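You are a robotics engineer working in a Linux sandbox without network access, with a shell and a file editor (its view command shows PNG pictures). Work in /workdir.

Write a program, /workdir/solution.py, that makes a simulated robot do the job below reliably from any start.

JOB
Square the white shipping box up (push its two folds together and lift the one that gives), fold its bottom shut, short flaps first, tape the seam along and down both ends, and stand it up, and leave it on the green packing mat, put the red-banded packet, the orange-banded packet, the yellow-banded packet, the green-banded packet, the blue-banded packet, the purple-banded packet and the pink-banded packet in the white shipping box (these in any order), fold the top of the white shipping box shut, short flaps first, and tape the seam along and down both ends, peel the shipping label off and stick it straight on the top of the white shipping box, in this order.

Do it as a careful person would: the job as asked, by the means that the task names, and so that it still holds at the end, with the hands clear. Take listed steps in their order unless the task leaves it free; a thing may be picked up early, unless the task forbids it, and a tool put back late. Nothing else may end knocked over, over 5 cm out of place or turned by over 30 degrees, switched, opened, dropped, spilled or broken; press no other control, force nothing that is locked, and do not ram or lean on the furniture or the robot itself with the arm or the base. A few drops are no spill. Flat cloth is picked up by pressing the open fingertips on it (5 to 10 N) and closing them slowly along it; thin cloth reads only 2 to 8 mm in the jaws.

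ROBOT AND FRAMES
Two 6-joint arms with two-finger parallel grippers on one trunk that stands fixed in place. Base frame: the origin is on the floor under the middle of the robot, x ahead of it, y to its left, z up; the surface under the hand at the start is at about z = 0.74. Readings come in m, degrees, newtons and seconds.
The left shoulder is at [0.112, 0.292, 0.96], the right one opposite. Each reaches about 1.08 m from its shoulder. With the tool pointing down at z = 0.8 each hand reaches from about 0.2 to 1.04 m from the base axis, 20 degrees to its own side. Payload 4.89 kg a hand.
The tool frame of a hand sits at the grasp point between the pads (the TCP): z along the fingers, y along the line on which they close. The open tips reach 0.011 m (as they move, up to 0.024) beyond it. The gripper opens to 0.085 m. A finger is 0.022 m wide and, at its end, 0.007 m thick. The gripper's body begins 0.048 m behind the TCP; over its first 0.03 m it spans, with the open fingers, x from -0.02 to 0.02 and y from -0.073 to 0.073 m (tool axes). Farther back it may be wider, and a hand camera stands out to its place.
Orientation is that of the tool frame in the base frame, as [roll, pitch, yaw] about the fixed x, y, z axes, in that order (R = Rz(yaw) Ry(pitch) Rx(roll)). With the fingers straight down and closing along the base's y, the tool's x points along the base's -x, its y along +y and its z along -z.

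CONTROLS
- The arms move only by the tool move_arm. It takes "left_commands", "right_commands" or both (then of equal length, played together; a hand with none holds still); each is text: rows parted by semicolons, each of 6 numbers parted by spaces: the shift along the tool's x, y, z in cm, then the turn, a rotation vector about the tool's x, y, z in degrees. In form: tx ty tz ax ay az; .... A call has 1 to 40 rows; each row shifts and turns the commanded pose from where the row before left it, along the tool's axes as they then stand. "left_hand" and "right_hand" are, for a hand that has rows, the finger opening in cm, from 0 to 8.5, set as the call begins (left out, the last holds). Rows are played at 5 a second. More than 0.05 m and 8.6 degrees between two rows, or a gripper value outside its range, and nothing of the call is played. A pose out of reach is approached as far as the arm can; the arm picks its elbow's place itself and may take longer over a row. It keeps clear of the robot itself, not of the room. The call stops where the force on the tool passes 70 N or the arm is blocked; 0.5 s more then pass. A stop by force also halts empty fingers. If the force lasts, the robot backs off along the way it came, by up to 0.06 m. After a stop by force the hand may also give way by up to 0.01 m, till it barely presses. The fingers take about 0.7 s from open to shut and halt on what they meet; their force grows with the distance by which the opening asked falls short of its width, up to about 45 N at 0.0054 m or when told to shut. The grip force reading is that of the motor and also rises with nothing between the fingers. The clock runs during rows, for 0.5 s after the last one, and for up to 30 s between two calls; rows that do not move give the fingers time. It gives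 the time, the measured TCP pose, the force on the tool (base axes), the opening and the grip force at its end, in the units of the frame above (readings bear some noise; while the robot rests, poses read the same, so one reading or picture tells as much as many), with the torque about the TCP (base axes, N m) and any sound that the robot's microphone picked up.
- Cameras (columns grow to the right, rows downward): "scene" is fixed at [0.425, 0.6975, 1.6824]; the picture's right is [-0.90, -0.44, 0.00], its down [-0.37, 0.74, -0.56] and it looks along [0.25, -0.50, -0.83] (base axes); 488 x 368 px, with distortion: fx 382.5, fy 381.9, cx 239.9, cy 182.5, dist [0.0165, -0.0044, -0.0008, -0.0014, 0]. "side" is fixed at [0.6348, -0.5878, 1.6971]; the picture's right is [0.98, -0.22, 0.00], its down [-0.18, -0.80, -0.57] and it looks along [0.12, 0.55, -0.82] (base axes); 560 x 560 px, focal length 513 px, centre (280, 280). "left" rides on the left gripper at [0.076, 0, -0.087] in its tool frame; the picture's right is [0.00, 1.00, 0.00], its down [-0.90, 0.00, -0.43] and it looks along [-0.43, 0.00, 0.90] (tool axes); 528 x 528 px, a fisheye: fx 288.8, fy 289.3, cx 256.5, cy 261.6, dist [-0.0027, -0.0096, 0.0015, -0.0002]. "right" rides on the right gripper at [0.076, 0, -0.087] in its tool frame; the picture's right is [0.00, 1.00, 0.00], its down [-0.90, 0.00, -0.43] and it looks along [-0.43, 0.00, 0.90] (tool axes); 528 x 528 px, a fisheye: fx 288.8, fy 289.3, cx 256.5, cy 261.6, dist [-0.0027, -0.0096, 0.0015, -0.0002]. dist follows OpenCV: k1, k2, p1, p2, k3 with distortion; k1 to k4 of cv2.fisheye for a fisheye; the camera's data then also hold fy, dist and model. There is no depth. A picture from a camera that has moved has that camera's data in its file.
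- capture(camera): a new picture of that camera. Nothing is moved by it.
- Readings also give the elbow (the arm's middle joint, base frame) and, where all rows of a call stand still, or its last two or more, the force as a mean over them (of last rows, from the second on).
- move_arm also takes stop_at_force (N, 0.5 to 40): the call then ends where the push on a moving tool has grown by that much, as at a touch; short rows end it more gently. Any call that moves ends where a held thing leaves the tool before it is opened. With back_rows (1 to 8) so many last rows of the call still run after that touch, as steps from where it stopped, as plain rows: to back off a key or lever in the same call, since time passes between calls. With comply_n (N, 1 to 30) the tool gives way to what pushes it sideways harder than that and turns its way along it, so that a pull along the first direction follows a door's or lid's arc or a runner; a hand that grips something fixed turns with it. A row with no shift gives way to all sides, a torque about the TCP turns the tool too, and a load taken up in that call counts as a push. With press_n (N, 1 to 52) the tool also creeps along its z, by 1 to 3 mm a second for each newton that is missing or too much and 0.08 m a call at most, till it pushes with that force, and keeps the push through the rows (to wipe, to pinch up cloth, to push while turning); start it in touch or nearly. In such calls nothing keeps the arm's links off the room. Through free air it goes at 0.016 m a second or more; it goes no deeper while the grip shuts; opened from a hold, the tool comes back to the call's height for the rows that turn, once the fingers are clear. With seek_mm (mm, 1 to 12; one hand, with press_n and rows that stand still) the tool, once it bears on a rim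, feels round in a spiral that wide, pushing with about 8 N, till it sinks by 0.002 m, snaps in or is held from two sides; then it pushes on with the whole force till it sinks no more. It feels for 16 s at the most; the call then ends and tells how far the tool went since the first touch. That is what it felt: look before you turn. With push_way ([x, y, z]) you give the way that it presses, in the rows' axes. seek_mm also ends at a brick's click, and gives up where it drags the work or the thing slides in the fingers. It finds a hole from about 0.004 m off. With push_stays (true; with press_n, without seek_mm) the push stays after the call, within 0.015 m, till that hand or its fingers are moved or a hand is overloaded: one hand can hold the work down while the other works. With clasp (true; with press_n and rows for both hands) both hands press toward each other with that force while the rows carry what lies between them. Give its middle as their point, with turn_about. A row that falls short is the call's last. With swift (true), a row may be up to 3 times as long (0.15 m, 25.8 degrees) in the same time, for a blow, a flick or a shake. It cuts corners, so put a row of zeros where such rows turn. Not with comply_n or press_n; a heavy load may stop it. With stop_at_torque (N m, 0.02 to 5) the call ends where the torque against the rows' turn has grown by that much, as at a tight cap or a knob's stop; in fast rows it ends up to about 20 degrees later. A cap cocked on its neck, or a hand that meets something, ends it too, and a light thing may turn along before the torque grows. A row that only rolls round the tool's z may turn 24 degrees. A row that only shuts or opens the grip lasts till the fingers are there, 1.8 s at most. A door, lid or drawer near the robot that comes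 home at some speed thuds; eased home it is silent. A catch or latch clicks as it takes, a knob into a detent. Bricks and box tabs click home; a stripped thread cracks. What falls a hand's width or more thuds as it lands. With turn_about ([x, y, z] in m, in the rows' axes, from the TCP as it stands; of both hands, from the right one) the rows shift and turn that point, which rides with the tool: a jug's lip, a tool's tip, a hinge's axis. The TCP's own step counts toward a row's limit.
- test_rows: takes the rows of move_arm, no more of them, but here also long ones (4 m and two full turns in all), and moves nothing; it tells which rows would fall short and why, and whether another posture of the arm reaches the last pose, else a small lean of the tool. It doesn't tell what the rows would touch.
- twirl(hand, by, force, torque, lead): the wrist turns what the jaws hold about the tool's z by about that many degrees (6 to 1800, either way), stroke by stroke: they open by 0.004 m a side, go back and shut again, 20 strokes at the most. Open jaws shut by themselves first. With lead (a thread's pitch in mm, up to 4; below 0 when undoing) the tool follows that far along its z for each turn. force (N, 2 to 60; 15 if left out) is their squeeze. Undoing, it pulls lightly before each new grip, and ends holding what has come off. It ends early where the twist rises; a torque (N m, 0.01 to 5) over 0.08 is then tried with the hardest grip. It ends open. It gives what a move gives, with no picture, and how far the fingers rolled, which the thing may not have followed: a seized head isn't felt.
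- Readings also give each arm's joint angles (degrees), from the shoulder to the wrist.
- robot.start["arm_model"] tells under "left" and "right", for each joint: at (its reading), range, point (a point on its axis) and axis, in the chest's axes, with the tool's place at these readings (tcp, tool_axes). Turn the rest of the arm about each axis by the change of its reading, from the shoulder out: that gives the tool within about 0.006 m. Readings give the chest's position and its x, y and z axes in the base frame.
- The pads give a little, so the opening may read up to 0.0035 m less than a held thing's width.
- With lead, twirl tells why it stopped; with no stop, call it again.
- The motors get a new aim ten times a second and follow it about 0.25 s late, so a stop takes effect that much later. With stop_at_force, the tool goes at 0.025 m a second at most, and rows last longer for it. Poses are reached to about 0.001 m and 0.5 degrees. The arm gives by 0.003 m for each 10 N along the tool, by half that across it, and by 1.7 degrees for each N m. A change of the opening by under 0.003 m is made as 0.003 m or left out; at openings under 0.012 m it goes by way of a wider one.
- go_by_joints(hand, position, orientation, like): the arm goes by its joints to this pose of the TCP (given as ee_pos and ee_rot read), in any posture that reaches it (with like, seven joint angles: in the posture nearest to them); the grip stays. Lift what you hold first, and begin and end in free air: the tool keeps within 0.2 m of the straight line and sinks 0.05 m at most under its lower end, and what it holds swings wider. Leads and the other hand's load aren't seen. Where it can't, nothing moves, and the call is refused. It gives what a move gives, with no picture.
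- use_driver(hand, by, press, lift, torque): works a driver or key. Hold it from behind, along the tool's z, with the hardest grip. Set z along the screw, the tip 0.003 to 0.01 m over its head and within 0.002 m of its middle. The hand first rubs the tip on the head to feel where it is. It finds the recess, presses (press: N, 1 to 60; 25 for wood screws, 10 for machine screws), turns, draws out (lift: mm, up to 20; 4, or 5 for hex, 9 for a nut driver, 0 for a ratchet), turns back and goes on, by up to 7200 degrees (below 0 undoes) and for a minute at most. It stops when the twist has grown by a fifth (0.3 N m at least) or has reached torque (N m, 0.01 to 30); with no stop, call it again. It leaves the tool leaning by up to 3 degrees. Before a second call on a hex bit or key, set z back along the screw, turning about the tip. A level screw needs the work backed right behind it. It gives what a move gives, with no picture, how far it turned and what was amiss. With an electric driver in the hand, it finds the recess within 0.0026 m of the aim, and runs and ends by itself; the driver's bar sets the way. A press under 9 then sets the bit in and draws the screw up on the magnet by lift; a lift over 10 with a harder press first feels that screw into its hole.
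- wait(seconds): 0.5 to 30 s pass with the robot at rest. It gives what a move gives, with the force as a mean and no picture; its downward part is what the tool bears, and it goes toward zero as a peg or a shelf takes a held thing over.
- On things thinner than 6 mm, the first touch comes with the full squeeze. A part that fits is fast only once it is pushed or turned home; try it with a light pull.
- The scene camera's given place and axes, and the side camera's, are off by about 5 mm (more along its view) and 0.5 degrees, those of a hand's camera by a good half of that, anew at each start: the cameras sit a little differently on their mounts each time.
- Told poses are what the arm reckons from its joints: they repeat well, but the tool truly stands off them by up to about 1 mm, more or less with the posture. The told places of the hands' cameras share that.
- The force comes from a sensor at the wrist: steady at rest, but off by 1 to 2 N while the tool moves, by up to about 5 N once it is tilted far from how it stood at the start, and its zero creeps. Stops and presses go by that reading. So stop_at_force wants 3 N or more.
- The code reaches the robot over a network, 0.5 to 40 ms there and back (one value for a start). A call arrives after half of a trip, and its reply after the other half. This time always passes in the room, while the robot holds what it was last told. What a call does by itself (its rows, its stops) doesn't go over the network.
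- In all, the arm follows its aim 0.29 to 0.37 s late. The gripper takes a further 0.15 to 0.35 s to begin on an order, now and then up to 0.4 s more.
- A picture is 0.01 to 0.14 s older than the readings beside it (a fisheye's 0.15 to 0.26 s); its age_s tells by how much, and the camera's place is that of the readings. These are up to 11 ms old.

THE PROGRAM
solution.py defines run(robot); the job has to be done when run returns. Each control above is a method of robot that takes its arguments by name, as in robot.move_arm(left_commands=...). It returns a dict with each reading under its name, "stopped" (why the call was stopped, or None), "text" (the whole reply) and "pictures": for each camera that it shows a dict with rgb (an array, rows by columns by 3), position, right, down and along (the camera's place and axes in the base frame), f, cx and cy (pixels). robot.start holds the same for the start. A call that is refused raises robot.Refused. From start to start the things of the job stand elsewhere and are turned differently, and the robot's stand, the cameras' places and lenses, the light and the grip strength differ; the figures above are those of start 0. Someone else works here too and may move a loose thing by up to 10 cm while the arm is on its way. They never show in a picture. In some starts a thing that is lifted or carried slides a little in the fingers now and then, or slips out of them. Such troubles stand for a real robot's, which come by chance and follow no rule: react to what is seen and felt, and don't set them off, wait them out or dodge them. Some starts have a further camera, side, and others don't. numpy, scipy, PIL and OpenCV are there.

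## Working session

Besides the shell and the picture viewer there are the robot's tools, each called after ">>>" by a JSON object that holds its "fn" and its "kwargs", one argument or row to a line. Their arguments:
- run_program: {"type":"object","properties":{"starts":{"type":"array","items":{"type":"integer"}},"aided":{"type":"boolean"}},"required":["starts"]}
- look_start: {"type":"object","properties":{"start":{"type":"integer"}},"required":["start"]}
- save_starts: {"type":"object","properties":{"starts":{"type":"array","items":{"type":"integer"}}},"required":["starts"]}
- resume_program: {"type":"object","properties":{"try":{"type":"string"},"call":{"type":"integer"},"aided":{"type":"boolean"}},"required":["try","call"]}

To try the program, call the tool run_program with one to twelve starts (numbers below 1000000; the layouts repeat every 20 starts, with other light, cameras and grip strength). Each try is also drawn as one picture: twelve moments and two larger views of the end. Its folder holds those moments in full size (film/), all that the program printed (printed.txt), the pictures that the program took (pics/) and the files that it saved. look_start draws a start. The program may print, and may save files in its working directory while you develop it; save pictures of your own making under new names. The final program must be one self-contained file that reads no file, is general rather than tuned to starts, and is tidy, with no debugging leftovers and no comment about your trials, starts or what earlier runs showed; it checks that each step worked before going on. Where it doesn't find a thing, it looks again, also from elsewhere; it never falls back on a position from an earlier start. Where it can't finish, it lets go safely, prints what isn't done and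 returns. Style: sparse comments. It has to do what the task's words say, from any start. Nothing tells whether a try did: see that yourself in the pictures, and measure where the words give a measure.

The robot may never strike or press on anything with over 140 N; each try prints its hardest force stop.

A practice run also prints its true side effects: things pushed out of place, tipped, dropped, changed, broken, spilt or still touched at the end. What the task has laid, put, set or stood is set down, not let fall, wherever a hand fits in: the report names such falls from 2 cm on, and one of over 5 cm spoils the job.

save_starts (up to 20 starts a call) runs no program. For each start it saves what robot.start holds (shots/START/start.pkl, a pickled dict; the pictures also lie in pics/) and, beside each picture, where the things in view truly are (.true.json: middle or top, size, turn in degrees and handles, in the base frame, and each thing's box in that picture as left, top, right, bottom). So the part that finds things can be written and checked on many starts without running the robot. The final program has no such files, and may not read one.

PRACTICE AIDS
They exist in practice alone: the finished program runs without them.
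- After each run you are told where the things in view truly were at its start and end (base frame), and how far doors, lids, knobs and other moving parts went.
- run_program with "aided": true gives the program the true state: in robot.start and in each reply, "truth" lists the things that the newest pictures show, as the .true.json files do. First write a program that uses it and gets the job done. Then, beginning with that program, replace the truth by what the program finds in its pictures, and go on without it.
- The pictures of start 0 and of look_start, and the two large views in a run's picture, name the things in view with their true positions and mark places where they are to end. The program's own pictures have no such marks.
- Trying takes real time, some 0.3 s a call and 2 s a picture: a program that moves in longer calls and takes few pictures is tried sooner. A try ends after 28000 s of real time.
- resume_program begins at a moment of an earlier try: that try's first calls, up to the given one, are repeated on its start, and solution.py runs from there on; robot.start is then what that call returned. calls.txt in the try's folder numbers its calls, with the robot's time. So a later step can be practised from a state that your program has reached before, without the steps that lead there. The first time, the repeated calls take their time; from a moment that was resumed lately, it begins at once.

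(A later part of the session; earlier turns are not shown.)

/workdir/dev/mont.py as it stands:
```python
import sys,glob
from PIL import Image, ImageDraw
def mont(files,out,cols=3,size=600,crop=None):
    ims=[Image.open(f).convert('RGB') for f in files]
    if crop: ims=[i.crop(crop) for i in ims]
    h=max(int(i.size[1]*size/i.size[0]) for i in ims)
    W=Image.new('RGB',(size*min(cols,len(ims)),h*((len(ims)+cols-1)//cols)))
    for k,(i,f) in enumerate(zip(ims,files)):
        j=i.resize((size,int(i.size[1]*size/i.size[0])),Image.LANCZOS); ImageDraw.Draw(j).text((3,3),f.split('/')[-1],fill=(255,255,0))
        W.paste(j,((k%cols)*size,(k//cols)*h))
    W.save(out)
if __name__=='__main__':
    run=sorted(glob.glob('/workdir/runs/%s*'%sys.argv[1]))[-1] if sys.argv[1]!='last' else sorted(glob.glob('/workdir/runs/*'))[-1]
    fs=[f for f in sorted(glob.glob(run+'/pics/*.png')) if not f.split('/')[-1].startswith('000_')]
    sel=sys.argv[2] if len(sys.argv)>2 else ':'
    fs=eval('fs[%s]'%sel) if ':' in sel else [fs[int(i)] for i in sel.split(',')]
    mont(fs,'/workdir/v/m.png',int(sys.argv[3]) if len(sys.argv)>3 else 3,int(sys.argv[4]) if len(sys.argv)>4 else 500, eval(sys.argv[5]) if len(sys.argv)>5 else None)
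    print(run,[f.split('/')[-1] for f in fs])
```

```bash
cd /workdir && cat src/c_views.py src/d_eyes.py
```

```text
# ---------------------------------------------------------------- pictures

CAMERA = frame([0.076, 0, -0.087], rot(Y, -25.5) @ rot(Z, 90))


def looking(hand, eye, target, up):
    """Tool pose whose camera looks from eye at target, or from as near to eye as the arm reaches."""
    eye = np.array(eye, float)
    for _ in range(4):
        z = unit(target - eye)
        x = unit(np.cross(z, up))
        pose = frame(eye, np.c_[x, np.cross(z, x), z]) @ inv(CAMERA)
        eye += (within_reach(hand, pose) - pose)[:3, 3]
    return within_reach(hand, pose)


def above(value, limit, width):
    """A soft test, from -1 to 1."""
    return np.clip((value - limit) / width, -1, 1)


class View:
    """A picture of a hand's fisheye camera, straightened, with the box's white as (1, 1, 1)."""
    FOCAL, HALF = 260, 350

    def __init__(self, picture, white, opening):
        self.eye = np.array(picture['position'])
        self.axes = Rotation.from_matrix(np.c_[picture['right'], picture['down'], picture['along']]).as_matrix()
        v, u = np.mgrid[-self.HALF:self.HALF, -self.HALF:self.HALF] / self.FOCAL
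        self.rays = np.dstack([u, v, np.ones_like(u)]) @ self.axes.T
        off = np.hypot(u, v) + 1e-9
        angle = np.arctan(off)
        bend = angle * np.polyval([*picture['dist'][::-1], 1], angle ** 2) / off
        u, v = u * bend, v * bend
        column, row = np.float32([u * picture['f'] + picture['cx'], v * picture['fy'] + picture['cy']])
        beside_tips = abs(u) - 4.2 * opening
        fingers = v > np.interp(beside_tips, [-0.17, -0.12, 0.13, 0.22], [0.55, 0.09, 0.09, 0.27])
        edge = len(picture['rgb']) - 2
        self.seen = ~fingers & (angle < 0.93) & (np.minimum(column, row) > 1) & (np.maximum(column, row) < edge)
        rgb = cv2.GaussianBlur(np.float32(picture['rgb'] / white), (0, 0), 0.7)
        self.rgb = cv2.remap(rgb, column, row, cv2.INTER_LINEAR)
        self.hue, self.saturation, self.value = cv2.split(cv2.cvtColor(self.rgb, cv2.COLOR_RGB2HSV))

    def pixels(self, points):
        q = (points - self.eye) @ self.axes
        return q[..., :2] / np.maximum(q[..., 2:], 0.01) * self.FOCAL + self.HALF

    def on(self, plane, where=slice(None)):
        """Where the pixels' rays meet a plane, in its own x and y."""
        eye, rays = apply(inv(plane), self.eye), self.rays[where] @ plane[:3, :3]
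        return eye[:2] + rays[..., :2] * eye[2] / np.maximum(-rays[..., 2:], 1e-3)

    def tint(self, hue, spread, saturation):
        """Above zero where the picture has that colour."""
        near = above(spread, abs(wrap(self.hue - hue)), 4)
        return np.minimum.reduce([near, above(self.saturation, saturation, 0.07), above(self.value, 0.1, 0.03)])

    def cover(self, shape, pose):
        mask = np.zeros(self.seen.shape, np.uint8)
        for part in shape:
            hull = cv2.convexHull(np.int32(self.pixels(apply(pose, part)) * 16))
            cv2.fillConvexPoly(mask, hull, 1, cv2.LINE_8, 4)
        return mask

    def rim(self, mask):
        """The rows and columns of the outline of a mask's largest patch, as far as it is in sight."""
        contours = cv2.findContours(np.uint8(mask & self.seen), cv2.RETR_EXTERNAL, cv2.CHAIN_APPROX_NONE)[0]
        if not contours:
            return None
        column, row = cv2.convexHull(max(contours, key=cv2.contourArea))[:, 0].T
        free = cv2.erode(np.uint8(self.seen), np.ones((5, 5)), borderValue=0)[row, column] > 0
        return (row[free], column[free]) if free.sum() > 20 else None

    def blobs(self, mask, plane):
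        """The outlines of a mask's patches on a plane, the largest first."""
        contours = cv2.findContours(np.uint8(mask & self.seen), cv2.RETR_EXTERNAL, cv2.CHAIN_APPROX_NONE)[0]
        outlines = [np.float32(self.on(plane, (c[:, 0, 1], c[:, 0, 0]))) for c in contours if len(c) > 12]
        return sorted(outlines, key=cv2.contourArea, reverse=True)


class Evidence:
    """Views with a map each: 1 where the thing shows, -1 where something else does, 0 where one can't tell."""

    def __init__(self, views, judge):
        self.maps = [(view, np.float32(judge(view) * view.seen)) for view in views]

    def score(self, shape, pose):
        return sum(cv2.sumElems(cv2.copyTo(votes, view.cover(shape, pose)))[0] for view, votes in self.maps)

    def contrast(self, shape, pose):
        """From -1 to 1: how well the outline of the shape follows that of the thing."""
        agreeing = voting = 0
        for view, votes in self.maps:
            mask, brush = view.cover(shape, pose), np.ones((13, 13), np.uint8)
            band = (cv2.dilate(mask, brush) - cv2.erode(mask, brush)) * (2.0 * mask - 1)
            agreeing += np.sum(band * votes)
            voting += np.sum(abs(band * votes))
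        return agreeing / (voting + 50)

    def fit(self, shape, guess, span=0.0, turns=(0,), axis=Z):
        """The best pose, sliding across the guess's axis and turning about it: over a grid, then in ever finer steps."""
        def pose(p):
            return guess @ frame(p[0] * X + p[1] * np.cross(axis, X), rot(axis, p[2]))

        def merit(p):
            return self.score(shape, pose(p)) - 8000 * np.hypot(p[0], p[1])

        offsets = np.linspace(-span, span, 2 * int(span / 0.03) + 1)
        best = max((np.array([x, y, turn]) for x in offsets for y in offsets for turn in turns), key=merit)
        top = merit(best)
        steps = (np.array([step for step in np.ndindex(3, 3, 3) if step != (1, 1, 1)]) - 1) * [0.008, 0.008, 4]
        while steps[:, 0].max() > 0.0004:
            before = top
            for step in steps:
                while (tried := merit(best + step)) > top:
                    best, top = best + step, tried
            if top == before:
                steps /= 2
        return pose(best)


def white_of(picture):
    """The colour of the flat box in the middle of a picture; the table's wood stands in for overexposed channels."""
    middle = picture['rgb'][194:334, 194:334].reshape(-1, 3)
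    white = np.median(middle[middle.sum(1) >= np.percentile(middle.sum(1), 70)], axis=0)
    colours = np.float32(picture['rgb']).reshape(-1, 3)
    wood = colours[colours[:, 0] > 1.5 * colours[:, 2] + 10]
    if white.max() > 248 and len(wood):
        by_wood = np.median(wood, axis=0) / [0.66, 0.519, 0.375]
        white = np.where(white > 248, np.maximum(white, by_wood * white[2] / by_wood[2]), white)
    return white


# ---------------------------------------------------------------- shapes, as lists of convex parts

def block(xs, ys, zs):
    return np.array([[x, y, z] for x in xs for y in ys for z in zs])


def standing(depth, short, long):
    """The box with its upper flaps at these angles; depth is from the middle of its walls to the table."""
    parts = [block((-HALF_W, HALF_W), (-HALF_L, HALF_L), (-depth, HALF_H))]
    for turn, out, half, angle in ((0, HALF_W, 0.13, long), (90, HALF_L, 0.085, short)):
        flap = apply(frame([out, 0, HALF_H], rot(Y, -angle)), block((-0.003, 0), (-half, half), (0, FLAP)))
        parts += [flap @ rot(Z, turn), flap @ rot(Z, turn + 180)]
    return parts


def lying(far):
    return [block((-OPEN_END, far), (-HALF_L, HALF_L), (-HALF_W, HALF_W))]


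def beyond_walls(box, points):
    """How far points lie outside the standing box, seen from above; below zero inside it."""
    return np.max(abs(apply(inv(box), points)[..., :2]) - [HALF_W, HALF_L], axis=-1) + 0.002


def placed(shape, x, y, yaw):
    return planar(x, y, TABLE - np.vstack(shape)[:, 2].min(), yaw)


MAT = [block((-0.1725, 0.1725), (-0.235, 0.235), [0])]
FLAT = [block((-OPEN_END, OPEN_END), (-FLAT_HALF, FLAT_HALF), (0, 0.006))]
HUB = np.array([0.1275, 0.028, 0.025])
HUB_RADIUS = 0.0355
HUB_DISC = np.array([HUB_RADIUS * rot(Z, turn)[0] for turn in range(0, 360, 10)])
HANDLE = block((-0.059, 0.068), (-0.0105, 0.0105), (-0.014, 0.015)) - HUB
LABEL = [block((-0.06, 0.06), (-0.046, 0.046), [0])]
LABEL_HEIGHT = TABLE + 0.075


# ---------------------------------------------------------------- finding things

# Hue, its spread and the least saturation of each packet's band.
BANDS = {'red': (2, 12, 0.45), 'orange': (26, 10, 0.6), 'yellow': (52, 12, 0.45), 'green': (143, 25, 0.42),
         'blue': (217, 20, 0.35), 'purple': (268, 22, 0.27), 'pink': (330, 17, 0.2)}
ELSEWHERE = [(0, 0), (-0.1, 0.08), (0.1, -0.08), (-0.1, -0.12), (0.08, 0.12)]


def pale(view):
    """White card; in the shade it takes on some colour from round about."""
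    return above(0.18 + 0.2 * np.maximum(0.55 - view.value, 0), view.saturation, 0.07) * (view.value > 0.17)


def paper(view):
    bright = np.minimum(above(0.16, view.saturation, 0.06), above(view.value, 0.62, 0.15))
    return cv2.morphologyEx(bright, cv2.MORPH_CLOSE, np.ones((9, 9), np.uint8))


def gun_blue(view):
    return view.tint(218, 22, 0.24)


class Eyes:
    def __init__(self, arms):
        self.arms = arms
        self.white = {}
        self.mat = None
        self.camera_error = frame()

    def views(self, hands):
        views = []
        for hand in hands:
            picture = self.arms.robot.capture(camera=hand)['pictures'][hand]
            if self.mat is None:
                self.white[hand] = white_of(picture)
            views.append(View(picture, self.white[hand], self.arms.opening(hand)))
        return views

    def turn_to(self, target, height, spread=0.22, back=0.03, hands=SIDE):
        """The cameras on the target, each from its own side."""
        self.arms.travel({hand: looking(hand, target + [-back, SIDE[hand] * spread, height],
                                        target - SIDE[hand] * 0.2 * spread * Y, SIDE[hand] * Y) for hand in hands},
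                         grip=None if any(map(self.arms.holds, hands)) else 0.085)

    def look_down(self, *stance, hands=SIDE):
        self.turn_to(*stance, hands=hands)
        return self.views(hands)

    def search(self, what, find, target, *stance, hands=SIDE):
        """Look at the target, then round it, till find gives an answer."""
        for x, y in ELSEWHERE:
            found = find(self.look_down(target + [x, y, 0], *stance, hands=hands))
            if found is not None:
                return found
        raise Trouble('%s is nowhere to be seen' % what)

    def on_table(self, view):
        return np.all(abs(view.on(self.mat)) < [0.178, 0.62], axis=-1)

    def box_evidence(self, views):
        """The floor and the leaflet are pale too, so pale counts only with the table behind it."""
        return Evidence(views, lambda view: np.minimum(pale(view), self.on_table(view)))

    def find_mat(self):
        middle = planar(0.77, 0, TABLE, 0)

        def judge(view):
            near = np.all(abs(view.on(middle)) < [0.35, 0.5], axis=-1)
            return near * (np.maximum(view.tint(150, 25, 0.2), 0) - np.maximum(view.tint(30, 20, 0.25), 0))

        def find(views):
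            evidence = Evidence(views, judge)
            mat = evidence.fit(MAT, middle, 0.18)
            return planar(*mat[:3, 3], 0) if evidence.contrast(MAT, mat) > 0.5 else None

        self.mat = self.search('the mat', find, middle[:3, 3], 0.48, 0.22, 0.08)

    def find_box(self, options, hands=SIDE):
        """Of the shapes that the box may have, each with a guess at its pose, the one that it has, and its pose."""
        def find(views):
            evidence = self.box_evidence(views)
            fits = [(shape, evidence.fit(shape, guess, 0.12, (0, -25, 25))) for shape, guess in options]
            shape, pose = max(fits, key=lambda fit: evidence.score(*fit) + 150 * (fit is fits[0]))
            return (shape, pose) if evidence.contrast(shape, pose) > 0.45 else None

        for _ in range(2):
            top = apply(options[0][1], np.vstack(options[0][0]))[:, 2].max()
            target = np.append(options[0][1][:2, 3], top)
            height = np.interp(top - TABLE, [0, 0.19], [0.42, 0.29])
            shape, pose = self.search('the box', find, target, height, hands=hands)
            if shape is options[0][0] and gap(pose, options[0][1])[0] < 0.05:
                break
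            options = [(shape, pose)] + [option for option in options if option[0] is not shape]
        return shape, pose

    def box_is_at(self, shape, box, hands):
        distance, turn = gap(box, self.box_evidence(self.views(hands)).fit(shape, box, 0.06))
        trace('at', distance, turn)
        return distance < 0.015 and turn < 7

    def tape_is_whole(self, box):
        views = self.look_down(box[:3, 3] + 0.03 * Z, 0.2, 0.32)
        for view, side in zip(views, SIDE.values()):
            seam = [[0, side * y, LID] for y in np.arange(0, 0.127, 0.006)]
            end = [[0, side * HALF_L, LID - down] for down in np.arange(0.008, 0.043, 0.006)]
            column, row = np.clip(view.pixels(apply(box, seam + end)).T.round().astype(int), 0, 2 * View.HALF - 1)
            trace('tape', side, ''.join('#' if v >= 0 else '.' for v in view.tint(30, 20, 0.2)[row, column])) if view.tint(30, 20, 0.2)[row, column].min() < 0 else 0
            if view.tint(30, 20, 0.2)[row, column].min() < 0:
                return False
        return True

    def gun_in(self, views):
        plane = planar(*self.mat[:2, 3], TABLE + GUN_HEIGHT + HUB[2], 0)
        evidence = Evidence(views, gun_blue)
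        for outline in views[0].blobs(gun_blue(views[0]) > 0, plane)[:4]:
            centre, radius = cv2.minEnclosingCircle(outline)
            if 0.03 < radius < 0.043 and cv2.contourArea(outline) > 0.0028:
                hub = evidence.fit([HUB_DISC, HANDLE], plane @ frame([*centre, 0]), turns=range(-180, 180, 6))
                if evidence.contrast([HANDLE], hub) > 0.4:
                    return hub @ frame(-HUB)
        return None

    def find_gun(self):
        self.arms.rest(['left'])
        return self.search('the tape gun', self.gun_in, apply(self.mat, [0.02, -0.31, 0.04]), 0.36, 0.04, 0.05, hands=['right'])

    def gun_below(self):
        return self.gun_in(self.views(['right']))

    def hold_on_gun(self):
        """The tool's pose on the gun, which may have sagged or slid between the fingers: from the hub's outline."""
        view, = self.views(['right'])
        tool_pose, pivot = self.arms.pose('right'), frame(GUN_GRASP[:3, 3])

        def held(p):
            return pivot @ frame([p[0], 0, p[1]], rot(Y, -1000 * p[2])) @ inv(pivot) @ GUN_GRASP

        def misfit(p, rim):
            radii = np.linalg.norm(view.on(tool_pose @ inv(held(p)) @ frame(HUB + p[3] * Y), rim), axis=1)
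            return np.append(radii - HUB_RADIUS, 0.3 * p[:2])

        guess = [0, 0, 0.004, 0]
        near = np.linalg.norm(view.on(tool_pose @ inv(held(guess)) @ frame(HUB)), axis=-1) < 0.09
        rim = view.rim(near & (view.rgb[..., 2] > 1.25 * view.rgb[..., 0]))
        if rim is not None:
            fit = least_squares(misfit, guess, args=(rim,), loss='soft_l1', f_scale=0.001, x_scale=0.001)
            trace('hub', fit.x, np.percentile(abs(fit.fun), 80))
            if np.percentile(abs(fit.fun), 80) < 0.002:
                return held(fit.x) @ self.camera_error
        return None

    def calibrate_on_gun(self):
        """The gun is gripped and still lies flat: whatever else the picture says is the camera's error."""
        seen = self.hold_on_gun()
        if seen is not None:
            self.camera_error = self.camera_error @ inv(seen) @ GUN_GRASP

    @staticmethod
    def band_in(view, name, height, allowed):
        """The pose of the packet with that band, lying at that height and at a place that is allowed."""
        for outline in view.blobs(view.tint(*BANDS[name]) > 0, planar(0, 0, height + 0.016, 0))[:6]:
            m = cv2.moments(cv2.convexHull(outline * 1000))
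            place = np.array([m['m10'], m['m01'], 0]) / (1000 * m['m00'] + 1) + height * Z
            if 350 < m['m00'] < 3000 and allowed(place):
                return planar(*place, wrap(np.degrees(np.arctan2(2 * m['mu11'], m['mu20'] - m['mu02'])) / 2 + 90, 180))
        return None

    def packets_in(self, view, names, box, side=1):
        """Those that lie outside the box (side 1) or in it (side -1)."""
        def in_sight(place):
            line = np.linspace(place, view.eye, 50)
            unhidden = np.all(side * beyond_walls(box, line[line[:, 2] < box[2, 3] + OPEN_END]) > 0.006)
            return unhidden and np.all(abs(place - self.mat[:3, 3] - 0.08 * X) < [0.3, 0.75, 1])

        poses = {name: self.band_in(view, name, TABLE if side > 0 else box[2, 3] + FLOOR, in_sight) for name in names}
        return {name: pose for name, pose in poses.items() if pose is not None}

    def find_packets(self, names, box):
        """Beside the mat, then in the box, then farther round."""
        places = [apply(self.mat, [0.03 + x, 0.37 + y, 0]) for x, y in ELSEWHERE + [(0.1, -0.3), (-0.22, -0.3)]]
        found = {}
        for place in [places[0], box[:3, 3] - LID * Z] + places[1:]:
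            side = np.sign(beyond_walls(box, place))
            view, = self.look_down(place, 0.44, 0.02, 0.06 * (side > 0), hands=['left'])
            found.update(self.packets_in(view, [name for name in names if name not in found], box, side))
            if len(found) == len(names):
                break
        return found

    def packet_below(self, name, packet, box):
        return self.packets_in(self.views(['left'])[0], [name], box, np.sign(beyond_walls(box, packet[:3, 3]))).get(name)

    def label_in(self, views):
        """The label on its feeder, with x pointing away from its free end."""
        plane = planar(*self.mat[:2, 3], LABEL_HEIGHT, 0)
        evidence = Evidence(views, paper)
        for outline in views[0].blobs(evidence.maps[0][1] > 0, plane)[:8]:
            centre, size, _ = cv2.minAreaRect(outline)
            if np.all(abs(np.sort(size) - [0.096, 0.122]) < 0.018):
                label = evidence.fit(LABEL, plane @ frame([*centre, 0]), turns=range(-80, 81, 8))
                if evidence.contrast(LABEL, label) > 0.5:
                    return label
        return None

    def find_label(self):
        self.arms.rest(['left'])
        return self.search('the label', self.label_in, apply(self.mat, [0.05, -0.47, 0.075]), 0.3, 0.04, 0.08, hands=['right'])

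    def label_is_at(self, label):
        view, = self.views(['right'])
        inside = view.cover(LABEL, label).astype(bool) & view.seen
        trace('label share', np.mean(paper(view)[inside] > 0))
        return np.mean(paper(view)[inside] > 0) > 0.75

    def label_is_on(self, spot):
        """Whether the label's print shows there."""
        self.arms.rest(['right'])
        view, = self.look_down(spot[:3, 3], 0.22, 0.04, 0.05, hands=['left'])
        inside = np.all(abs(view.on(spot)) < [0.055, 0.04], axis=-1)
        return np.mean(view.value[inside] < 0.7 * np.median(view.value[inside])) > 0.04
```

```bash
cd /workdir && cat src/z_job.py; cat dev/drops.py; cat dev/logs.py
```

```text
# ---------------------------------------------------------------- the job

PACKING_PLACE, OUT_OF_THE_WAY = (-0.06, 0.02), (-0.09, -0.025)


class Job:
    def __init__(self, robot):
        self.arms = Arms(robot)
        self.eyes = Eyes(self.arms)
        self.shape, self.box = FLAT, None
        self.doubted = None
        self.gun_home = None
        self.packing_place = PACKING_PLACE

    def attempt(self, action, *arguments):
        """False, with the hands drawn back, if the action ran into trouble."""
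        try:
            action(*arguments)
            return True
        except Trouble as trouble:
            print('Setback:', trouble)
            self.arms.back_off()
            return False

    def spot(self, shape, dx, dy, yaw=0):
        return placed(shape, self.eyes.mat[0, 3] + dx, self.eyes.mat[1, 3] + dy, yaw)

    def locate(self, *options):
        self.shape, self.box = self.eyes.find_box([*options, (self.shape, self.box)])

    def confirm(self, hands=SIDE):
        """A last look before the hands go down. A doubt that a full look has settled doesn't count again."""
        settled = self.doubted is not None and gap(self.doubted, self.box)[0] < 0.006
        if not settled and not self.eyes.box_is_at(self.shape, self.box, hands):
            self.doubted = self.box
            raise Trouble('the box has moved')
        self.doubted = None

    def bring(self, dx, dy, yaw=0, distance=0.02, turn=5):
        """Have the box at that place on the mat."""
        goal = self.spot(self.shape, dx, dy, yaw)
        for _ in range(5):
            if np.all(np.less(gap(self.box, goal), (distance, turn))):
                return
            if self.attempt(drag_flat if self.shape is FLAT else carry, self.arms, self.box, goal, self.confirm):
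                self.box = goal
            self.locate()
        raise Trouble('the box could not be brought into place')

    def advance(self, place, action, shape, goal=None):
        """Act on the box at that place until it is seen in the new shape."""
        for _ in range(4):
            self.bring(*place)
            self.attempt(action)
            self.locate((shape, self.box if goal is None else goal))
            if self.shape is shape:
                return
        raise Trouble('the box did not come into shape')

    def roll_over(self, shape, dx, dy):
        goal = self.spot(shape, dx, dy)
        self.advance((dx, dy, 0, 0.11, 15), lambda: carry(self.arms, self.box, goal, self.confirm, self.shape), shape, goal)

    def toward_middle(self, depth):
        return np.clip(-self.eyes.mat[1, 3], -0.01 if depth == LID else -0.04, 0.04)

    def bring_askew(self, less=0):
        """To the place for the long flaps and the tape, where the arms clear each other and the leaflet."""
        x, y = self.eyes.mat[:2, 3]
        dx, dy = -0.07 - 0.15 * max(0, x - 0.75), np.clip(-y, -0.07, 0.04)
        self.bring(dx, dy, 44 - 62 * (x + dx - 0.75) + 100 * (y + dy) - less, 0.015, 3.3)

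    def square(self):
        self.eyes.find_mat()
        self.box = self.spot(FLAT, 0, 0)
        self.locate()
        tube = lying(OPEN_END)
        self.advance((-0.06, -0.005, 0, 0.012, 4), lambda: square_up(self.arms, self.box, self.confirm),
                     tube, self.spot(tube, -0.06, 0.088))
        self.roll_over(standing(OPEN_END, 0, 0), -0.06, self.toward_middle(OPEN_END))

    def fold(self, depth, bend):
        half_shut, creased = standing(depth, 88, 0), standing(depth, 90, 50)
        for _ in range(3):
            self.advance((-0.06, self.toward_middle(depth), 0, 0.045, 10),
                         lambda: fold_short_flaps(self.arms, self.box, bend, self.confirm), half_shut)
            self.bring_askew(0 if depth == LID else 3)
            self.attempt(fold_long_flaps, self.arms, self.box, self.confirm)
            self.locate((creased, self.box))
            if self.shape is creased:
                return
        raise Trouble('the long flaps do not close')

    def take_gun(self):
        found = self.eyes.find_gun()
        reach_for_gun(self.arms, found)
        gun = self.eyes.gun_below()
        if gun is None or gap(gun, found)[0] > 0.03:
            raise Trouble('the tape gun has moved')
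        if not grip_gun(self.arms, gun):
            aside = np.clip(self.eyes.mat[1, 3] - 0.32 - gun[1, 3], -0.03, 0.03) * Y
            slide_gun(self.arms, gun, shifted(gun, aside) if self.gun_home is None else self.gun_home)
            raise Trouble('there was no room to grip the tape gun')
        if self.gun_home is None:
            self.gun_home = gun
        self.eyes.calibrate_on_gun()
        lift_gun(self.arms, gun)

    def return_gun(self):
        for _ in range(4):
            if self.gun_home is None:
                return
            if self.arms.holds('right') or self.attempt(self.take_gun):
                self.attempt(self.arms.rest, ['left'])
                if self.attempt(put_gun_back, self.arms, self.gun_home):
                    self.gun_home = None
        raise Trouble('the tape gun could not be put back')

    def tape(self, depth):
        shut = standing(depth, 90, 90)
        for _ in range(4):
            self.bring_askew()
            if self.attempt(self.take_gun):
                self.attempt(tape_seam, self.arms, self.box, self.eyes.hold_on_gun, lambda: self.confirm(['left']))
            self.return_gun()
            self.locate((shut, self.box))
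            if self.shape is shut:
                self.bring(*((-0.04, 0) if depth == LID else (-0.07, 0.02)))
                if self.eyes.tape_is_whole(self.box):
                    return
        raise Trouble('the tape does not cover the seam and both ends')

    def stand_up(self):
        self.roll_over(lying(LID), -0.055, 0.03)
        self.roll_over(standing(LID, 0, 0), -0.06, 0.025)

    def pack_one(self, name, packet, slots, waiting, stubborn):
        grasp = packet_grasp(packet, self.box)
        if grasp is not None:
            self.arms.travel({'left': grasp @ frame(-0.1 * Z)}, grip=0.061)
            seen = self.eyes.packet_below(name, packet, self.box)
            if seen is None or gap(seen, packet)[0] > 0.025:
                raise Trouble('the %s-banded packet has moved' % name)
            packet, grasp = seen, packet_grasp(seen, self.box)
        beyond = beyond_walls(self.box, packet[:3, 3])
        if grasp is None or stubborn:
            if beyond < 0:
                waiting.remove(name)
            elif beyond < 0.11 and self.packing_place != OUT_OF_THE_WAY:
                self.packing_place = OUT_OF_THE_WAY
            else:
                drag_packet(self.arms, packet, apply(self.eyes.mat, [-0.04, 0.39, 0]))
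            return
        grip_packet(self.arms, grasp)
        try:
            way_out = stow_packet(self.arms, self.box, slots[0], lambda: self.confirm(['right']))
        except Trouble:
            self.arms.wait(1)
            if self.arms.holds('left'):
                put_packet_back(self.arms, grasp)
            raise
        slots.pop(0)
        waiting.remove(name)
        self.arms.go('left', way_out, step=0.025)

    def pack(self):
        """A packet that has slipped into the box is laid in its place first; one that gives trouble waits for the others."""
        def rank(name):
            return beyond_walls(self.box, packets[name][:3, 3]) > 0, tries[name], packets[name][0, 3]

        slots, waiting, packets, tries = list(SLOTS), list(BANDS), {}, dict.fromkeys(BANDS, 0)
        while waiting:
            self.bring(*self.packing_place, 0, 0.03, 8)
            self.eyes.turn_to(self.box[:3, 3] + 0.08 * Z, 0.34, 0.34, hands=['right'])
            packets = packets or self.eyes.find_packets([name for name in waiting if tries[name] < 8], self.box)
            if not packets:
                raise Trouble('not in the box: the packets banded ' + ', '.join(waiting))
            name = min(packets, key=rank)
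            tries[name] += 1
            if not self.attempt(self.pack_one, name, packets.pop(name), slots, waiting, tries[name] in (4, 6)):
                packets = {}
                self.locate()
        self.locate()

    def stick_label(self):
        for _ in range(2):
            label = self.eyes.find_label()
            reach_for_label(self.arms, label)
            if self.eyes.label_is_at(label):
                break
        peel_label(self.arms, label)
        seen = self.eyes.find_box([(self.shape, self.box)], ['left'])[1]
        if np.any(np.greater(gap(seen, self.box), (0.01, 4))):
            self.box = seen
        self.arms.rest(['left'])
        lay_label(self.arms, self.box @ LABEL_SPOT)

    def label(self):
        for _ in range(3):
            self.bring(-0.04, 0)
            self.attempt(self.stick_label)
            self.locate()
            if self.eyes.label_is_on(self.box @ LABEL_SPOT):
                return self.bring(-0.04, 0, 0, 0.045, 30)
        raise Trouble('the label is not on the box')

    def steps(self):
        return [('square the box up', self.square),
                ('fold its bottom shut', lambda: self.fold(OPEN_END, 147)),
                ('tape its bottom', lambda: self.tape(OPEN_END)),
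                ('stand it up', self.stand_up),
                ('put the packets in', self.pack),
                ('fold its top shut', lambda: self.fold(LID, 144)),
                ('tape its top', lambda: self.tape(LID)),
                ('stick the label on', self.label)]

    def retire(self):
        """Whatever a hand still holds is set down first."""
        self.arms.back_off()
        for hand in SIDE:
            if self.arms.holds(hand):
                self.arms.go(hand, shifted(self.arms.aim[hand], (TABLE - self.arms.aim[hand][2, 3]) * Z), step=0.005, touch=6)
                self.arms.grip(hand, 0.06)
        self.arms.rest(grip=0.085)


def run(robot):
    job = Job(robot)
    steps = job.steps()
    try:
        while steps:
            steps[0][1]()
            steps.pop(0)
    except (Trouble, robot.Refused) as trouble:
        print('Given up: %s. Not done: %s.' % (trouble, ', '.join(name for name, _ in steps)))
    job.attempt(job.retire)
"""Practice of the recovery: my own driver opens the fingers during a carry."""
import watch,job
from watch import *
rng=None; done=set(); cur={}
_stow=job.stow_packet
def stow(arms,box,slot,confirm):
    global rng
    rng=rng or np.random.default_rng(int(arms.reply['clock']*1000))
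    n=cur['name']
    if n not in done and rng.random()<0.7:
        done.add(n)
        x,y,layer=slot; laid=planar(x,y,FLOOR+layer*PACKET[2],-90 if y>=0 else 90)
        level=box@shifted(laid,[-x,-0.2*y,0.05])@PACKET_GRASP; over=raised('left',level,CLEAR); up=raised('left',arms.aim['left'],CLEAR)
        ss=np.linspace(0,1,60); P=[blend('left',up,over,s) for s in ss]; b=np.array([beyond_walls(box,p[:3,3]) for p in P]); u=rng.random()
        i=rng.choice(np.nonzero((b>-.02)&(b<.07))[0]) if u<.45 else rng.choice(np.nonzero(b>.07)[0]) if u<.6 else rng.choice(np.nonzero(b<-.02)[0]) if u<.85 else 59
        arms.go('left',[up,P[i]],step=0.025); arms.grip('left',0.061); arms.grip('left',0.034)
        cur['out'].append('DROP@%.0f'%(b[i]*1000)); raise Trouble('test drop')
    done.add(n)
    return _stow(arms,box,slot,confirm)
job.stow_packet=stow
_gp=job.grip_packet
def gp(arms,g):
    cur['out'].append('lean%.0f'%np.degrees(np.arccos(-g[2,2]))); _gp(arms,g)
job.grip_packet=gp
_one=Job.pack_one
def one(s,name,packet,slots,waiting,stubborn):
    cur.update(name=name,out=[]); L=inv(s.box)@packet; n=len(slots); place=s.packing_place
    try: _one(s,name,packet,slots,waiting,stubborn)
    except Trouble as t: cur['out'].append(str(t)[:45] if 'test' not in str(t) else ''); raise
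    else: cur['out'].append('ok' if len(slots)<n else 'LEFT IN' if name not in waiting else 'BOX AWAY' if place!=s.packing_place else 'drag')
    finally: S['line'].append('%s(%.0f,%.0f,%.0f) %s'%(name[:3],*L[:2,3]*1000,yaw_of(L),' '.join(o for o in cur['out'] if o and o!='lean0')))
Job.pack_one=one
def att(s,action,*a):
    try: action(*a); return True
    except Trouble as t:
        if action.__name__!='one': print('Setback:',t,s.arms.robot.calls)
        s.arms.back_off(); return False
Job.attempt=att
import sys,glob,pickle,json; sys.path.insert(0,'/workdir/dev')
import numpy as np
from PIL import Image
from job import *
def picture(f):
    d=json.load(open(f.replace('.png','.json'))); d['rgb']=np.array(Image.open(f).convert('RGB')); d['file']=f; return d
def folder(run): return sorted(glob.glob('/workdir/runs/%s'%(run if '_' in run else run+'*')))[-1]
def files(run): return sorted((f for f in glob.glob(folder(run)+'/pics/*.png') if not f.split('/')[-1].startswith('000_')),key=lambda f:int(f.split('/')[-1].split('_')[0]))
def log(run): return [e for e in pickle.load(open(folder(run)+'/log.pkl','rb')) if e['kind']!='trace']
def entry(run,n): return [e for e in log(run) if n in [i[0] for i in e['ids']]][0]
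class Still:
    def rest(s,h): pass
class Off(Eyes):
    """Eyes on the logged pictures of one entry."""
    def __init__(s,run):
        super().__init__(Still()); s.fs=files(run); s.white={h:white_of(picture(f)) for h,f in zip(SIDE,s.fs)}
    def at(s,e): s.e=e; s.mat=e['mat']; return s
    def views(s,h=None): return [View(picture(s.fs[n]),s.white[h],o) for n,h,o in s.e['ids']]
    def look_down(s,*a,**k): return s.views()
```

```bash
cd /workdir && ls runs | grep 073; for r in runs/073_*; do echo == $r; ls $r/pics | wc -l; grep -v '^$' $r/printed.txt | grep -i -E "DROP|given|missed|packets" | cut -c1-1800; done; cat dev/pic.py; cat dev/watch.py
```

```text
073_start300
073_start303
073_start306
073_start307
073_start308
073_start313
073_start318
073_start319
== runs/073_start300
250
637 packets missing {'red'}
702 packets missing {'red', 'orange'}
813 packets missing {'red', 'orange', 'pink'}
874 packets missing {'red', 'orange', 'pink'}
939 packets missing {'red', 'orange', 'pink', 'green'}
Given up: not in the box: the packets banded red, orange, green, pink. Not done: put the packets in, fold its top shut, tape its top, stick the label on.
square@0[bw=178; bw=86 lw=94 rw=94] fold@63[rbf=88; lw=88 rbf=87; bbf=50 fbf=50 lw=88] tape@98[sag-0; lw=88; rw=88] stand@185[lw=88 rw=88; lw=88] put@209[blu(-89,399,59) DROP@-86; rw=88; blu(43,45,85) LEFT IN; red(-86,285,17) DROP@-13; ora(28,270,85) DROP@24; lw=88; pur(48,496,2) ok; pin(107,387,-41) DROP@9; yel(143,259,10) DROP@-86; rw=88; yel(26,-75,-37) LEFT IN; gre(210,388,63) DROP@57; lw=88]
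== runs/073_start303
312
642 packets missing {'red'}
703 packets missing {'red'}
809 packets missing {'red'}
914 packets missing {'red'}
968 packets missing {'red'}
1020 packets missing {'red'}
1077 packets missing {'red'}
1151 packets missing {'red'}
Given up: not in the box: the packets banded red. Not done: put the packets in, fold its top shut, tape its top, stick the label on.
square@0[bw=178; bw=86 lw=94 rw=94] fold@66[bbf=51 fbf=51] tape@101[sag0] stand@197[] put@222[blu(-62,386,73) ok; red(-31,295,6) DROP@2; yel(54,482,-1) DROP@-86; yel(-45,-10,-63) LEFT IN; pur(68,388,-83) ok; ora(115,269,-61) DROP@41; pin(255,463,53) ok; gre(279,300,80) DROP@-86; gre(20,-39,89) lean8 the fingers missed a packet; gre(22,-38,89) lean8 the fingers missed a packet; gre(24,-39,-87) LEFT IN; ora(41,258,77) the fingers missed a packet; ora(43,257,76) ok]
== runs/073_start306
404
955 packets missing {'green'}
1022 packets missing {'green'}
1079 packets missing {'pink', 'green'}
1110 packets missing {'pink', 'green'}
1140 packets missing {'pink', 'green'}
1170 packets missing {'pink', 'green'}
1201 packets missing {'pink', 'green'}
1231 packets missing {'pink', 'green'}
1262 packets missing {'pink', 'green'}
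Given up: not in the box: the packets banded orange, green, pink. Not done: put the packets in, fold its top shut, tape its top, stick the label on.
square@0[bw=178; bw=87 lw=93 rw=93] fold@60[lbf=88; bbf=49 fbf=50 lbf=88] tape@95[sag0; sag14] stand@188[] put@212[red(-86,389,-89) ok; ora(-50,267,-5) DROP@46; blu(-14,443,88) ok; pur(93,487,-5) DROP@-86; pur(-41,47,77) lean15 the fingers missed a packet; pur(-42,46,57) lean15 the fingers missed a packet; pur(-42,47,52) LEFT IN; yel(114,298,-89) ok; gre(195,274,-48) DROP@58; pin(235,400,-91) drag; ora(175,-282,68) a packet lies out of reach; pin(110,369,-68) DROP@0; ora(177,-282,68) a packet lies out of reach; ora(176,-283,68) a packet lies out of reach; ora(177,-283,68) a packet lies out of reach; ora(177,-285,67) a packet lies out of reach; ora(177,-281,68) a packet lies out of reach; ora(177,-283,68) a packet lies out of reach]
== runs/073_start307
550
600 packets missing {'red'}
700 packets missing {'red', 'purple'}
758 packets missing {'red', 'purple', 'pink'}
808 packets missing {'red', 'purple', 'pink'}
894 packets missing {'red', 'purple', 'pink'}
950 packets missing {'red', 'purple', 'pink'}
1012 packets missing {'red', 'pink', 'purple', 'orange'}
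1070 packets missing {'red', 'purple', 'pink'}
1136 packets missing {'red', 'pink', 'purple', 'orange'}
1192 packets missing {'red', 'purple', 'pink'}
1222 packets missing {'red', 'purple', 'pink'}
1253 packets missing {'red', 'pink', 'purple', 'orange'}
1308 packets missing {'red', 'purple', 'pink'}
1338 packets missing {'red', 'pink', 'purple', 'orange'}
1393 packets missing {'red', 'purple', 'pink'}
1424 packets missing {'red', 'pink', 'purple', 'orange'}
1478 packets missing {'red', 'purple', 'pink'}
1508 packets missing {'red', 'pink', 'purple', 'orange'}
1563 packets missing {'red', 'pink', 'purple'}
1594 packets missing {'red', 'purple', 'pink'}
Given up: not in the box: the packets banded red, orange, green, purple, pink. Not done: put the packets in, fold its top shut, tape its top, stick the label on.
square@0[bw=178; bw=86 lw=94 rw=94] fold@63[lbf=88; bbf=50 fbf=50 lbf=88] tape@98[sag-0] stand@193[] put@217[red(-65,269,-89) DROP@30; blu(-72,464,64) ok; pur(-5,289,80) DROP@25; pin(59,442,16) DROP@280; yel(73,324,-51) the fingers missed a packet; gre(178,292,90) drag; ora(265,327,-81) drag; yel(79,323,-51) the yellow-banded packet has moved; gre(68,346,64) the fingers missed a packet; ora(136,338,74) DROP@54; yel(-9,382,-38) DROP@-16; yel(10,19,-87) LEFT IN; gre(57,355,66) DROP@165; gre(209,279,11) the fingers found no room behind a packet; ora(316,-40,19) a packet lies out of reach; ora(316,-42,15) a packet lies out of reach; gre(211,279,9) the fingers found no room behind a packet; ora(318,-43,19) a packet lies out of reach; gre(212,277,8) the fingers found no room behind a packet; ora(318,-44,23) a packet lies out of reach; gre(211,277,10) the fingers found no room behind a packet; ora(318,-43,16) a packet lies out of reach; gre(211,278,9) the fingers found no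 room behind a packet; ora(319,-41,20) a packet lies out of reach]
== runs/073_start308
220
561 packets missing {'pink'}
743 packets missing {'purple', 'pink'}
802 packets missing {'purple', 'pink'}
914 packets missing {'purple', 'pink'}
Given up: not in the box: the packets banded purple, pink. Not done: put the packets in, fold its top shut, tape its top, stick the label on.
square@0[bw=178; bw=86 lw=94 rw=94] fold@52[rbf=88; bbf=50 fbf=51 lw=88] tape@87[sag-0; lw=88] stand@178[lw=88 rw=88; rw=88] put@202[pin(-117,282,87) DROP@36; lw=88; red(-51,269,86) ok; blu(-41,455,-35) ok; ora(69,266,-75) ok; pur(141,410,51) DROP@19; yel(174,244,22) DROP@59; gre(252,355,-61) ok; yel(122,378,18) ok]
== runs/073_start313
328
596 packets missing {'purple'}
656 packets missing {'red', 'purple'}
720 packets missing {'blue', 'red', 'purple'}
819 packets missing {'blue', 'red', 'purple'}
878 packets missing {'blue', 'red', 'purple'}
939 packets missing {'blue', 'red', 'purple'}
1068 packets missing {'blue', 'pink', 'red', 'purple'}
1119 packets missing {'blue', 'pink', 'red', 'purple'}
1148 packets missing {'blue', 'pink', 'red', 'purple'}
Given up: not in the box: the packets banded red, blue, purple, pink. Not done: put the packets in, fold its top shut, tape its top, stick the label on.
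square@0[bw=178; bw=86 lw=94 rw=94] fold@60[lbf=88; bbf=50 fbf=50 lbf=88] tape@95[sag-0; sag3] stand@183[] put@207[pur(-100,418,-84) DROP@222; red(-86,274,21) DROP@88; blu(43,416,-55) DROP@-86; ora(38,306,16) ok; pin(173,408,-78) DROP@269; gre(215,260,10) DROP@99; yel(232,363,-75) DROP@-86; yel(-0,140,87) BOX AWAY; gre(216,468,-6) ok; pin(398,492,58) drag; yel(-45,-31,71) lean17 the load slipped out of the fingers; yel(-48,-29,58) LEFT IN]
== runs/073_start318
306
579 packets missing {'orange'}
638 packets missing {'orange', 'purple'}
702 packets missing {'blue', 'orange', 'purple'}
766 packets missing {'blue', 'orange', 'purple'}
872 packets missing {'blue', 'purple'}
939 packets missing {'blue', 'yellow', 'orange', 'purple'}
999 packets missing {'blue', 'yellow', 'orange', 'purple'}
1068 packets missing {'blue', 'yellow', 'orange', 'purple'}
Given up: not in the box: the packets banded orange, yellow, blue, purple. Not done: put the packets in, fold its top shut, tape its top, stick the label on.
square@0[bw=178; bw=86 lw=94 rw=94] fold@69[lw=92 rbf=88; rbf=88; bbf=50 fbf=51 rbf=88] tape@104[sag0; sag5] stand@190[] put@215[ora(-54,258,-19) DROP@3; pur(-41,361,-67) DROP@114; blu(56,521,1) DROP@-10; red(75,302,-84) DROP@-86; red(-24,61,60) lean8 ok; pin(149,394,-5) DROP@-51; pin(16,77,-92) LEFT IN; yel(190,486,-75) DROP@14; gre(243,323,-65) DROP@-86; gre(4,-38,30) ok]
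== runs/073_start319
394
705 packets missing {'orange'}
768 packets missing {'purple', 'orange'}
824 packets missing {'purple', 'orange', 'green'}
899 packets missing {'purple', 'orange', 'green'}
963 packets missing {'purple', 'orange', 'green', 'pink'}
1023 packets missing {'purple', 'orange', 'green', 'pink'}
1083 packets missing {'purple', 'orange', 'green', 'pink'}
1143 packets missing {'purple', 'orange', 'green', 'pink'}
1200 packets missing {'purple', 'orange', 'green', 'pink'}
1255 packets missing {'purple', 'orange', 'green', 'pink'}
1313 packets missing {'purple', 'orange', 'green', 'pink'}
1370 packets missing {'purple', 'orange', 'green', 'pink'}
Given up: not in the box: the packets banded orange, yellow, green, purple, pink. Not done: put the packets in, fold its top shut, tape its top, stick the label on.
square@0[bw=178; bw=86 lw=94 rw=94] fold@55[lbf=86; bbf=50 fbf=50 lbf=87] tape@90[sag1] stand@184[] put@208[red(-56,281,-55) DROP@-58; red(23,79,48) lean9 ok; blu(-48,443,19) ok; ora(73,257,7) DROP@116; pur(95,376,51) DROP@60; gre(175,228,-81) DROP@79; pin(257,355,-12) drag; yel(283,272,19) drag; pin(118,360,-5) DROP@-86; yel(180,295,-87) the fingers missed a packet; yel(179,297,89) the fingers missed a packet; yel(182,296,88) drag; yel(59,331,79) the fingers missed a packet; yel(62,331,79) drag; yel(24,350,73) the fingers missed a packet; yel(26,348,74) the fingers missed a packet]
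import sys; sys.path.insert(0,'/workdir/dev')
from logs import *
from mont import mont
fs=files(sys.argv[1]); ns=[int(n) for n in sys.argv[2].split(',')]
mont([fs[n] for n in ns],'/workdir/v/m.png',min(len(ns),int(sys.argv[3]) if len(sys.argv)>3 else 3),int(sys.argv[4]) if len(sys.argv)>4 else 480)
"""Runs the real program; with aid, compares what it saw with the truth and logs the pictures. Nothing of it steers."""
import job,pickle,time
from job import *
import traceback
KEEP=('white shipping box','white shipping box inside','blue tape gun'); CALLS=[]
LOG=[]; S=dict(truth={},ids=[],n=0,job=None); ERR={}
def clock(): return round(S['job'].arms.reply['clock'])
def say(*a): print(clock(),*a)
job.trace=lambda *a: LOG.append(dict(kind='trace',a=a)) if a[0] in('hub','at','pressed') else say(*[np.round(v,4) if isinstance(v,(np.ndarray,float,tuple)) else v for v in a])
def err(k,v,lim,*more):
    v=np.array(v,float); ERR[k]=np.maximum(ERR.get(k,0),abs(v))
    if np.any(abs(v)>lim): say('OFF',k,v.round(1),*more,'pic',[i[0] for i in S['ids']])
def d(p,q,per=360): return [*((p-q)[:2,3]*1000),wrap(yaw_of(p)-yaw_of(q),per)]
def tbox(shape):
    t=S['truth'].get('box inside')
    if t is None: return None
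    M=placed(shape,*t['top'][:2],wrap(t['yaw']+90,180))
    if shape is FLAT: return M@frame([0.045,-0.085,0])
    if len(shape)==1: return M@frame([0.045 if shape[0][:,0].max()>0.1 else -0.045,0,0])
    return M
def angles(): return ' '.join('%s=%.0f'%(''.join(w[0] for w in n.split()[1:]),t['now']) for n,t in sorted(S['truth'].items()) if 'now' in t and abs(t['now'])>3 and abs(t['now']-90)>1.5)
class Robot:
    def __init__(s,r): s.r=r; s.start=r.start; s.Refused=r.Refused; s.calls=0; s.heard=[]
    def __getattr__(s,n):
        def f(**k):
            s.calls+=1; r=getattr(s.r,n)(**k)
            if n=='test_rows': return r
            if n=='capture':
                S['truth'].update({t['name'].replace('white shipping ',''):t for t in r.get('truth',[])}); S['ids'].append((S['n'],k['camera'],S['job'].arms.opening(k['camera']))); S['n']+=1
            if 'right_ee_pos' in r:
                CALLS.append(dict(n=s.calls,name=n,where=[f.name for f in traceback.extract_stack()[-9:-1]],**{k:v for k,v in r.items() if k not in('pictures','truth','text')},truth={t['name'].replace('white shipping ',''):t for t in r.get('truth',[]) if t['name'] in KEEP},box=S['job'].box))
            for h in re.findall(r'heard: (.*)',r.get('text','')):
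                s.heard.append(h)
                if not re.match('rip|snap',h): say('heard',h[:60],'call',s.calls)
            return r
        return f
def hook(cls,name,after,before=None):
    f=getattr(cls,name)
    def g(s,*a,**k):
        if before: before(s,*a)
        r=f(s,*a,**k); after(s,r,*a)
        if name!='views': LOG.append(dict(kind=name,ids=S['ids'],truth=S['truth'],mat=S['job'].eyes.mat,args=[x for x in a if isinstance(x,(np.ndarray,list,str)) and not(isinstance(x,list) and x and isinstance(x[0],View))],result=r))
        return r
    setattr(cls,name,g)
tp=lambda t: planar(*t['centre'][:2],TABLE,t['yaw'])
def fresh(s,*a): S['truth']={}; S['ids']=[]
def a_box(s,r,options,*a):
    b=tbox(r[0]); an=angles()
    if b is not None: err('box',d(r[1],b),[8,8,3.5])
    if r[0] is not options[0][0]: say('OTHER SHAPE',an,'pic',[i[0] for i in S['ids']])
    elif an!=S.get('an') and an: S['line'].append(an)
    S['an']=an
def a_at(s,r,shape,box,*a):
    b=tbox(shape)
    if not r or (b is not None and gap(b,box)[0]>0.009): say('box_is_at',r,'true off',b is not None and np.round(d(b,box)),'pic',[i[0] for i in S['ids']])
def a_gun(s,r,*a):
    t=S['truth'].get('blue tape gun')
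    if r is None: say('no gun',[i[0] for i in S['ids']])
    elif t: err('gun',d(r,true_gun(t)),[6,6,3])
def a_hold(s,r):
    t=S['truth'].get('blue tape gun')
    if r is None: say('no hold',[i[0] for i in S['ids']]); return
    G=s.arms.pose('right')@inv(r); sag=turn_between(GUN_GRASP,r)[1]
    S['line'].append('sag%.0f'%sag) if abs(sag-S.get('sag',99))>2.5 else 0; S['sag']=sag
    if t: err('hold',(apply(inv(G),t['centre'])-[0.091,0.0175,0])*1000,[5,5,5])
def a_packet(s,r,name,*a):
    t=S['truth'].get(name+'-banded packet')
    if r is None: say('no packet',name,t and t['centre'],[i[0] for i in S['ids']])
    elif t: err('packet',[*apply(inv(tp(t)),r[:3,3])[:2]*1000,d(r,tp(t),180)[2]],[4.5,7,9],name)
def a_packets(s,r,names,*a):
    if len(r)<len(names): say('packets missing',set(names)-set(r))
def a_label(s,r,*a):
    t=S['truth'].get('shipping label')
    if t: err('label',d(r,tp(t),90),[5,5,3])
def a_on(s,r,spot):
    t=S['truth'].get('shipping label'); b=tbox(S['job'].shape); b=S['job'].box if b is None else b
    say('label on',r,t and ((apply(inv(b),t['centre'])*1000).round(),round(wrap(t['yaw']-yaw_of(b),180),1),t['tilt'],t['foot_top_z']))
hook(Eyes,'views',lambda *a:0,fresh); hook(Eyes,'find_box',a_box); hook(Eyes,'box_is_at',a_at); hook(Eyes,'gun_below',a_gun); hook(Eyes,'find_gun',a_gun)
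hook(Eyes,'hold_on_gun',a_hold); hook(Eyes,'packet_below',a_packet); hook(Eyes,'find_packets',a_packets); hook(Eyes,'find_label',a_label); hook(Eyes,'label_is_on',a_on)
hook(Eyes,'label_is_at',lambda *a:0); hook(Eyes,'find_mat',lambda *a:0)
hook(Eyes,'tape_is_whole',lambda s,r,*a: r or say('TAPE NOT WHOLE',[i[0] for i in S['ids']]))
_init,_steps,_attempt=Job.__init__,Job.steps,Job.attempt
def init(s,robot): _init(s,robot); S['job']=s
def steps(s):
    def w(n,f):
        def g():
            S['line']=[]; S['sag']=99; c=s.arms.robot.calls
            try: f()
            finally: S['all'].append('%s@%d[%s]'%(n.split()[0],c,'; '.join(S['line']))); pickle.dump(LOG,open('log.pkl','wb')); pickle.dump(CALLS,open('calls.pkl','wb'))
        return n,g
    return [w(*x) for x in _steps(s)][:S.get('upto',99)]
def attempt(s,*a):
    r=_attempt(s,*a)
    if not r: say('  (call %d)'%s.arms.robot.calls)
    return r
Job.__init__,Job.steps,Job.attempt=init,steps,attempt
_can=Arms.can_reach
def can(s,h,way):
    r=_can(s,h,way)
    if not r: S['line'].append('noreach')
    return r
Arms.can_reach=can
_grip=job.lift_gun
def lift(arms,g): S['grip']=round(arms.reply['right_grip_force']); _grip(arms,g)
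job.lift_gun=lift
def run(robot):
    S['all']=[]; R=Robot(robot)
    try: job.run(R)
    finally: print(' '.join(S['all'])); print('grip',S.get('grip'),'t',clock(),'calls',R.calls,' '.join('%s%s'%(k,v.round().astype(int)) for k,v in ERR.items()))
```

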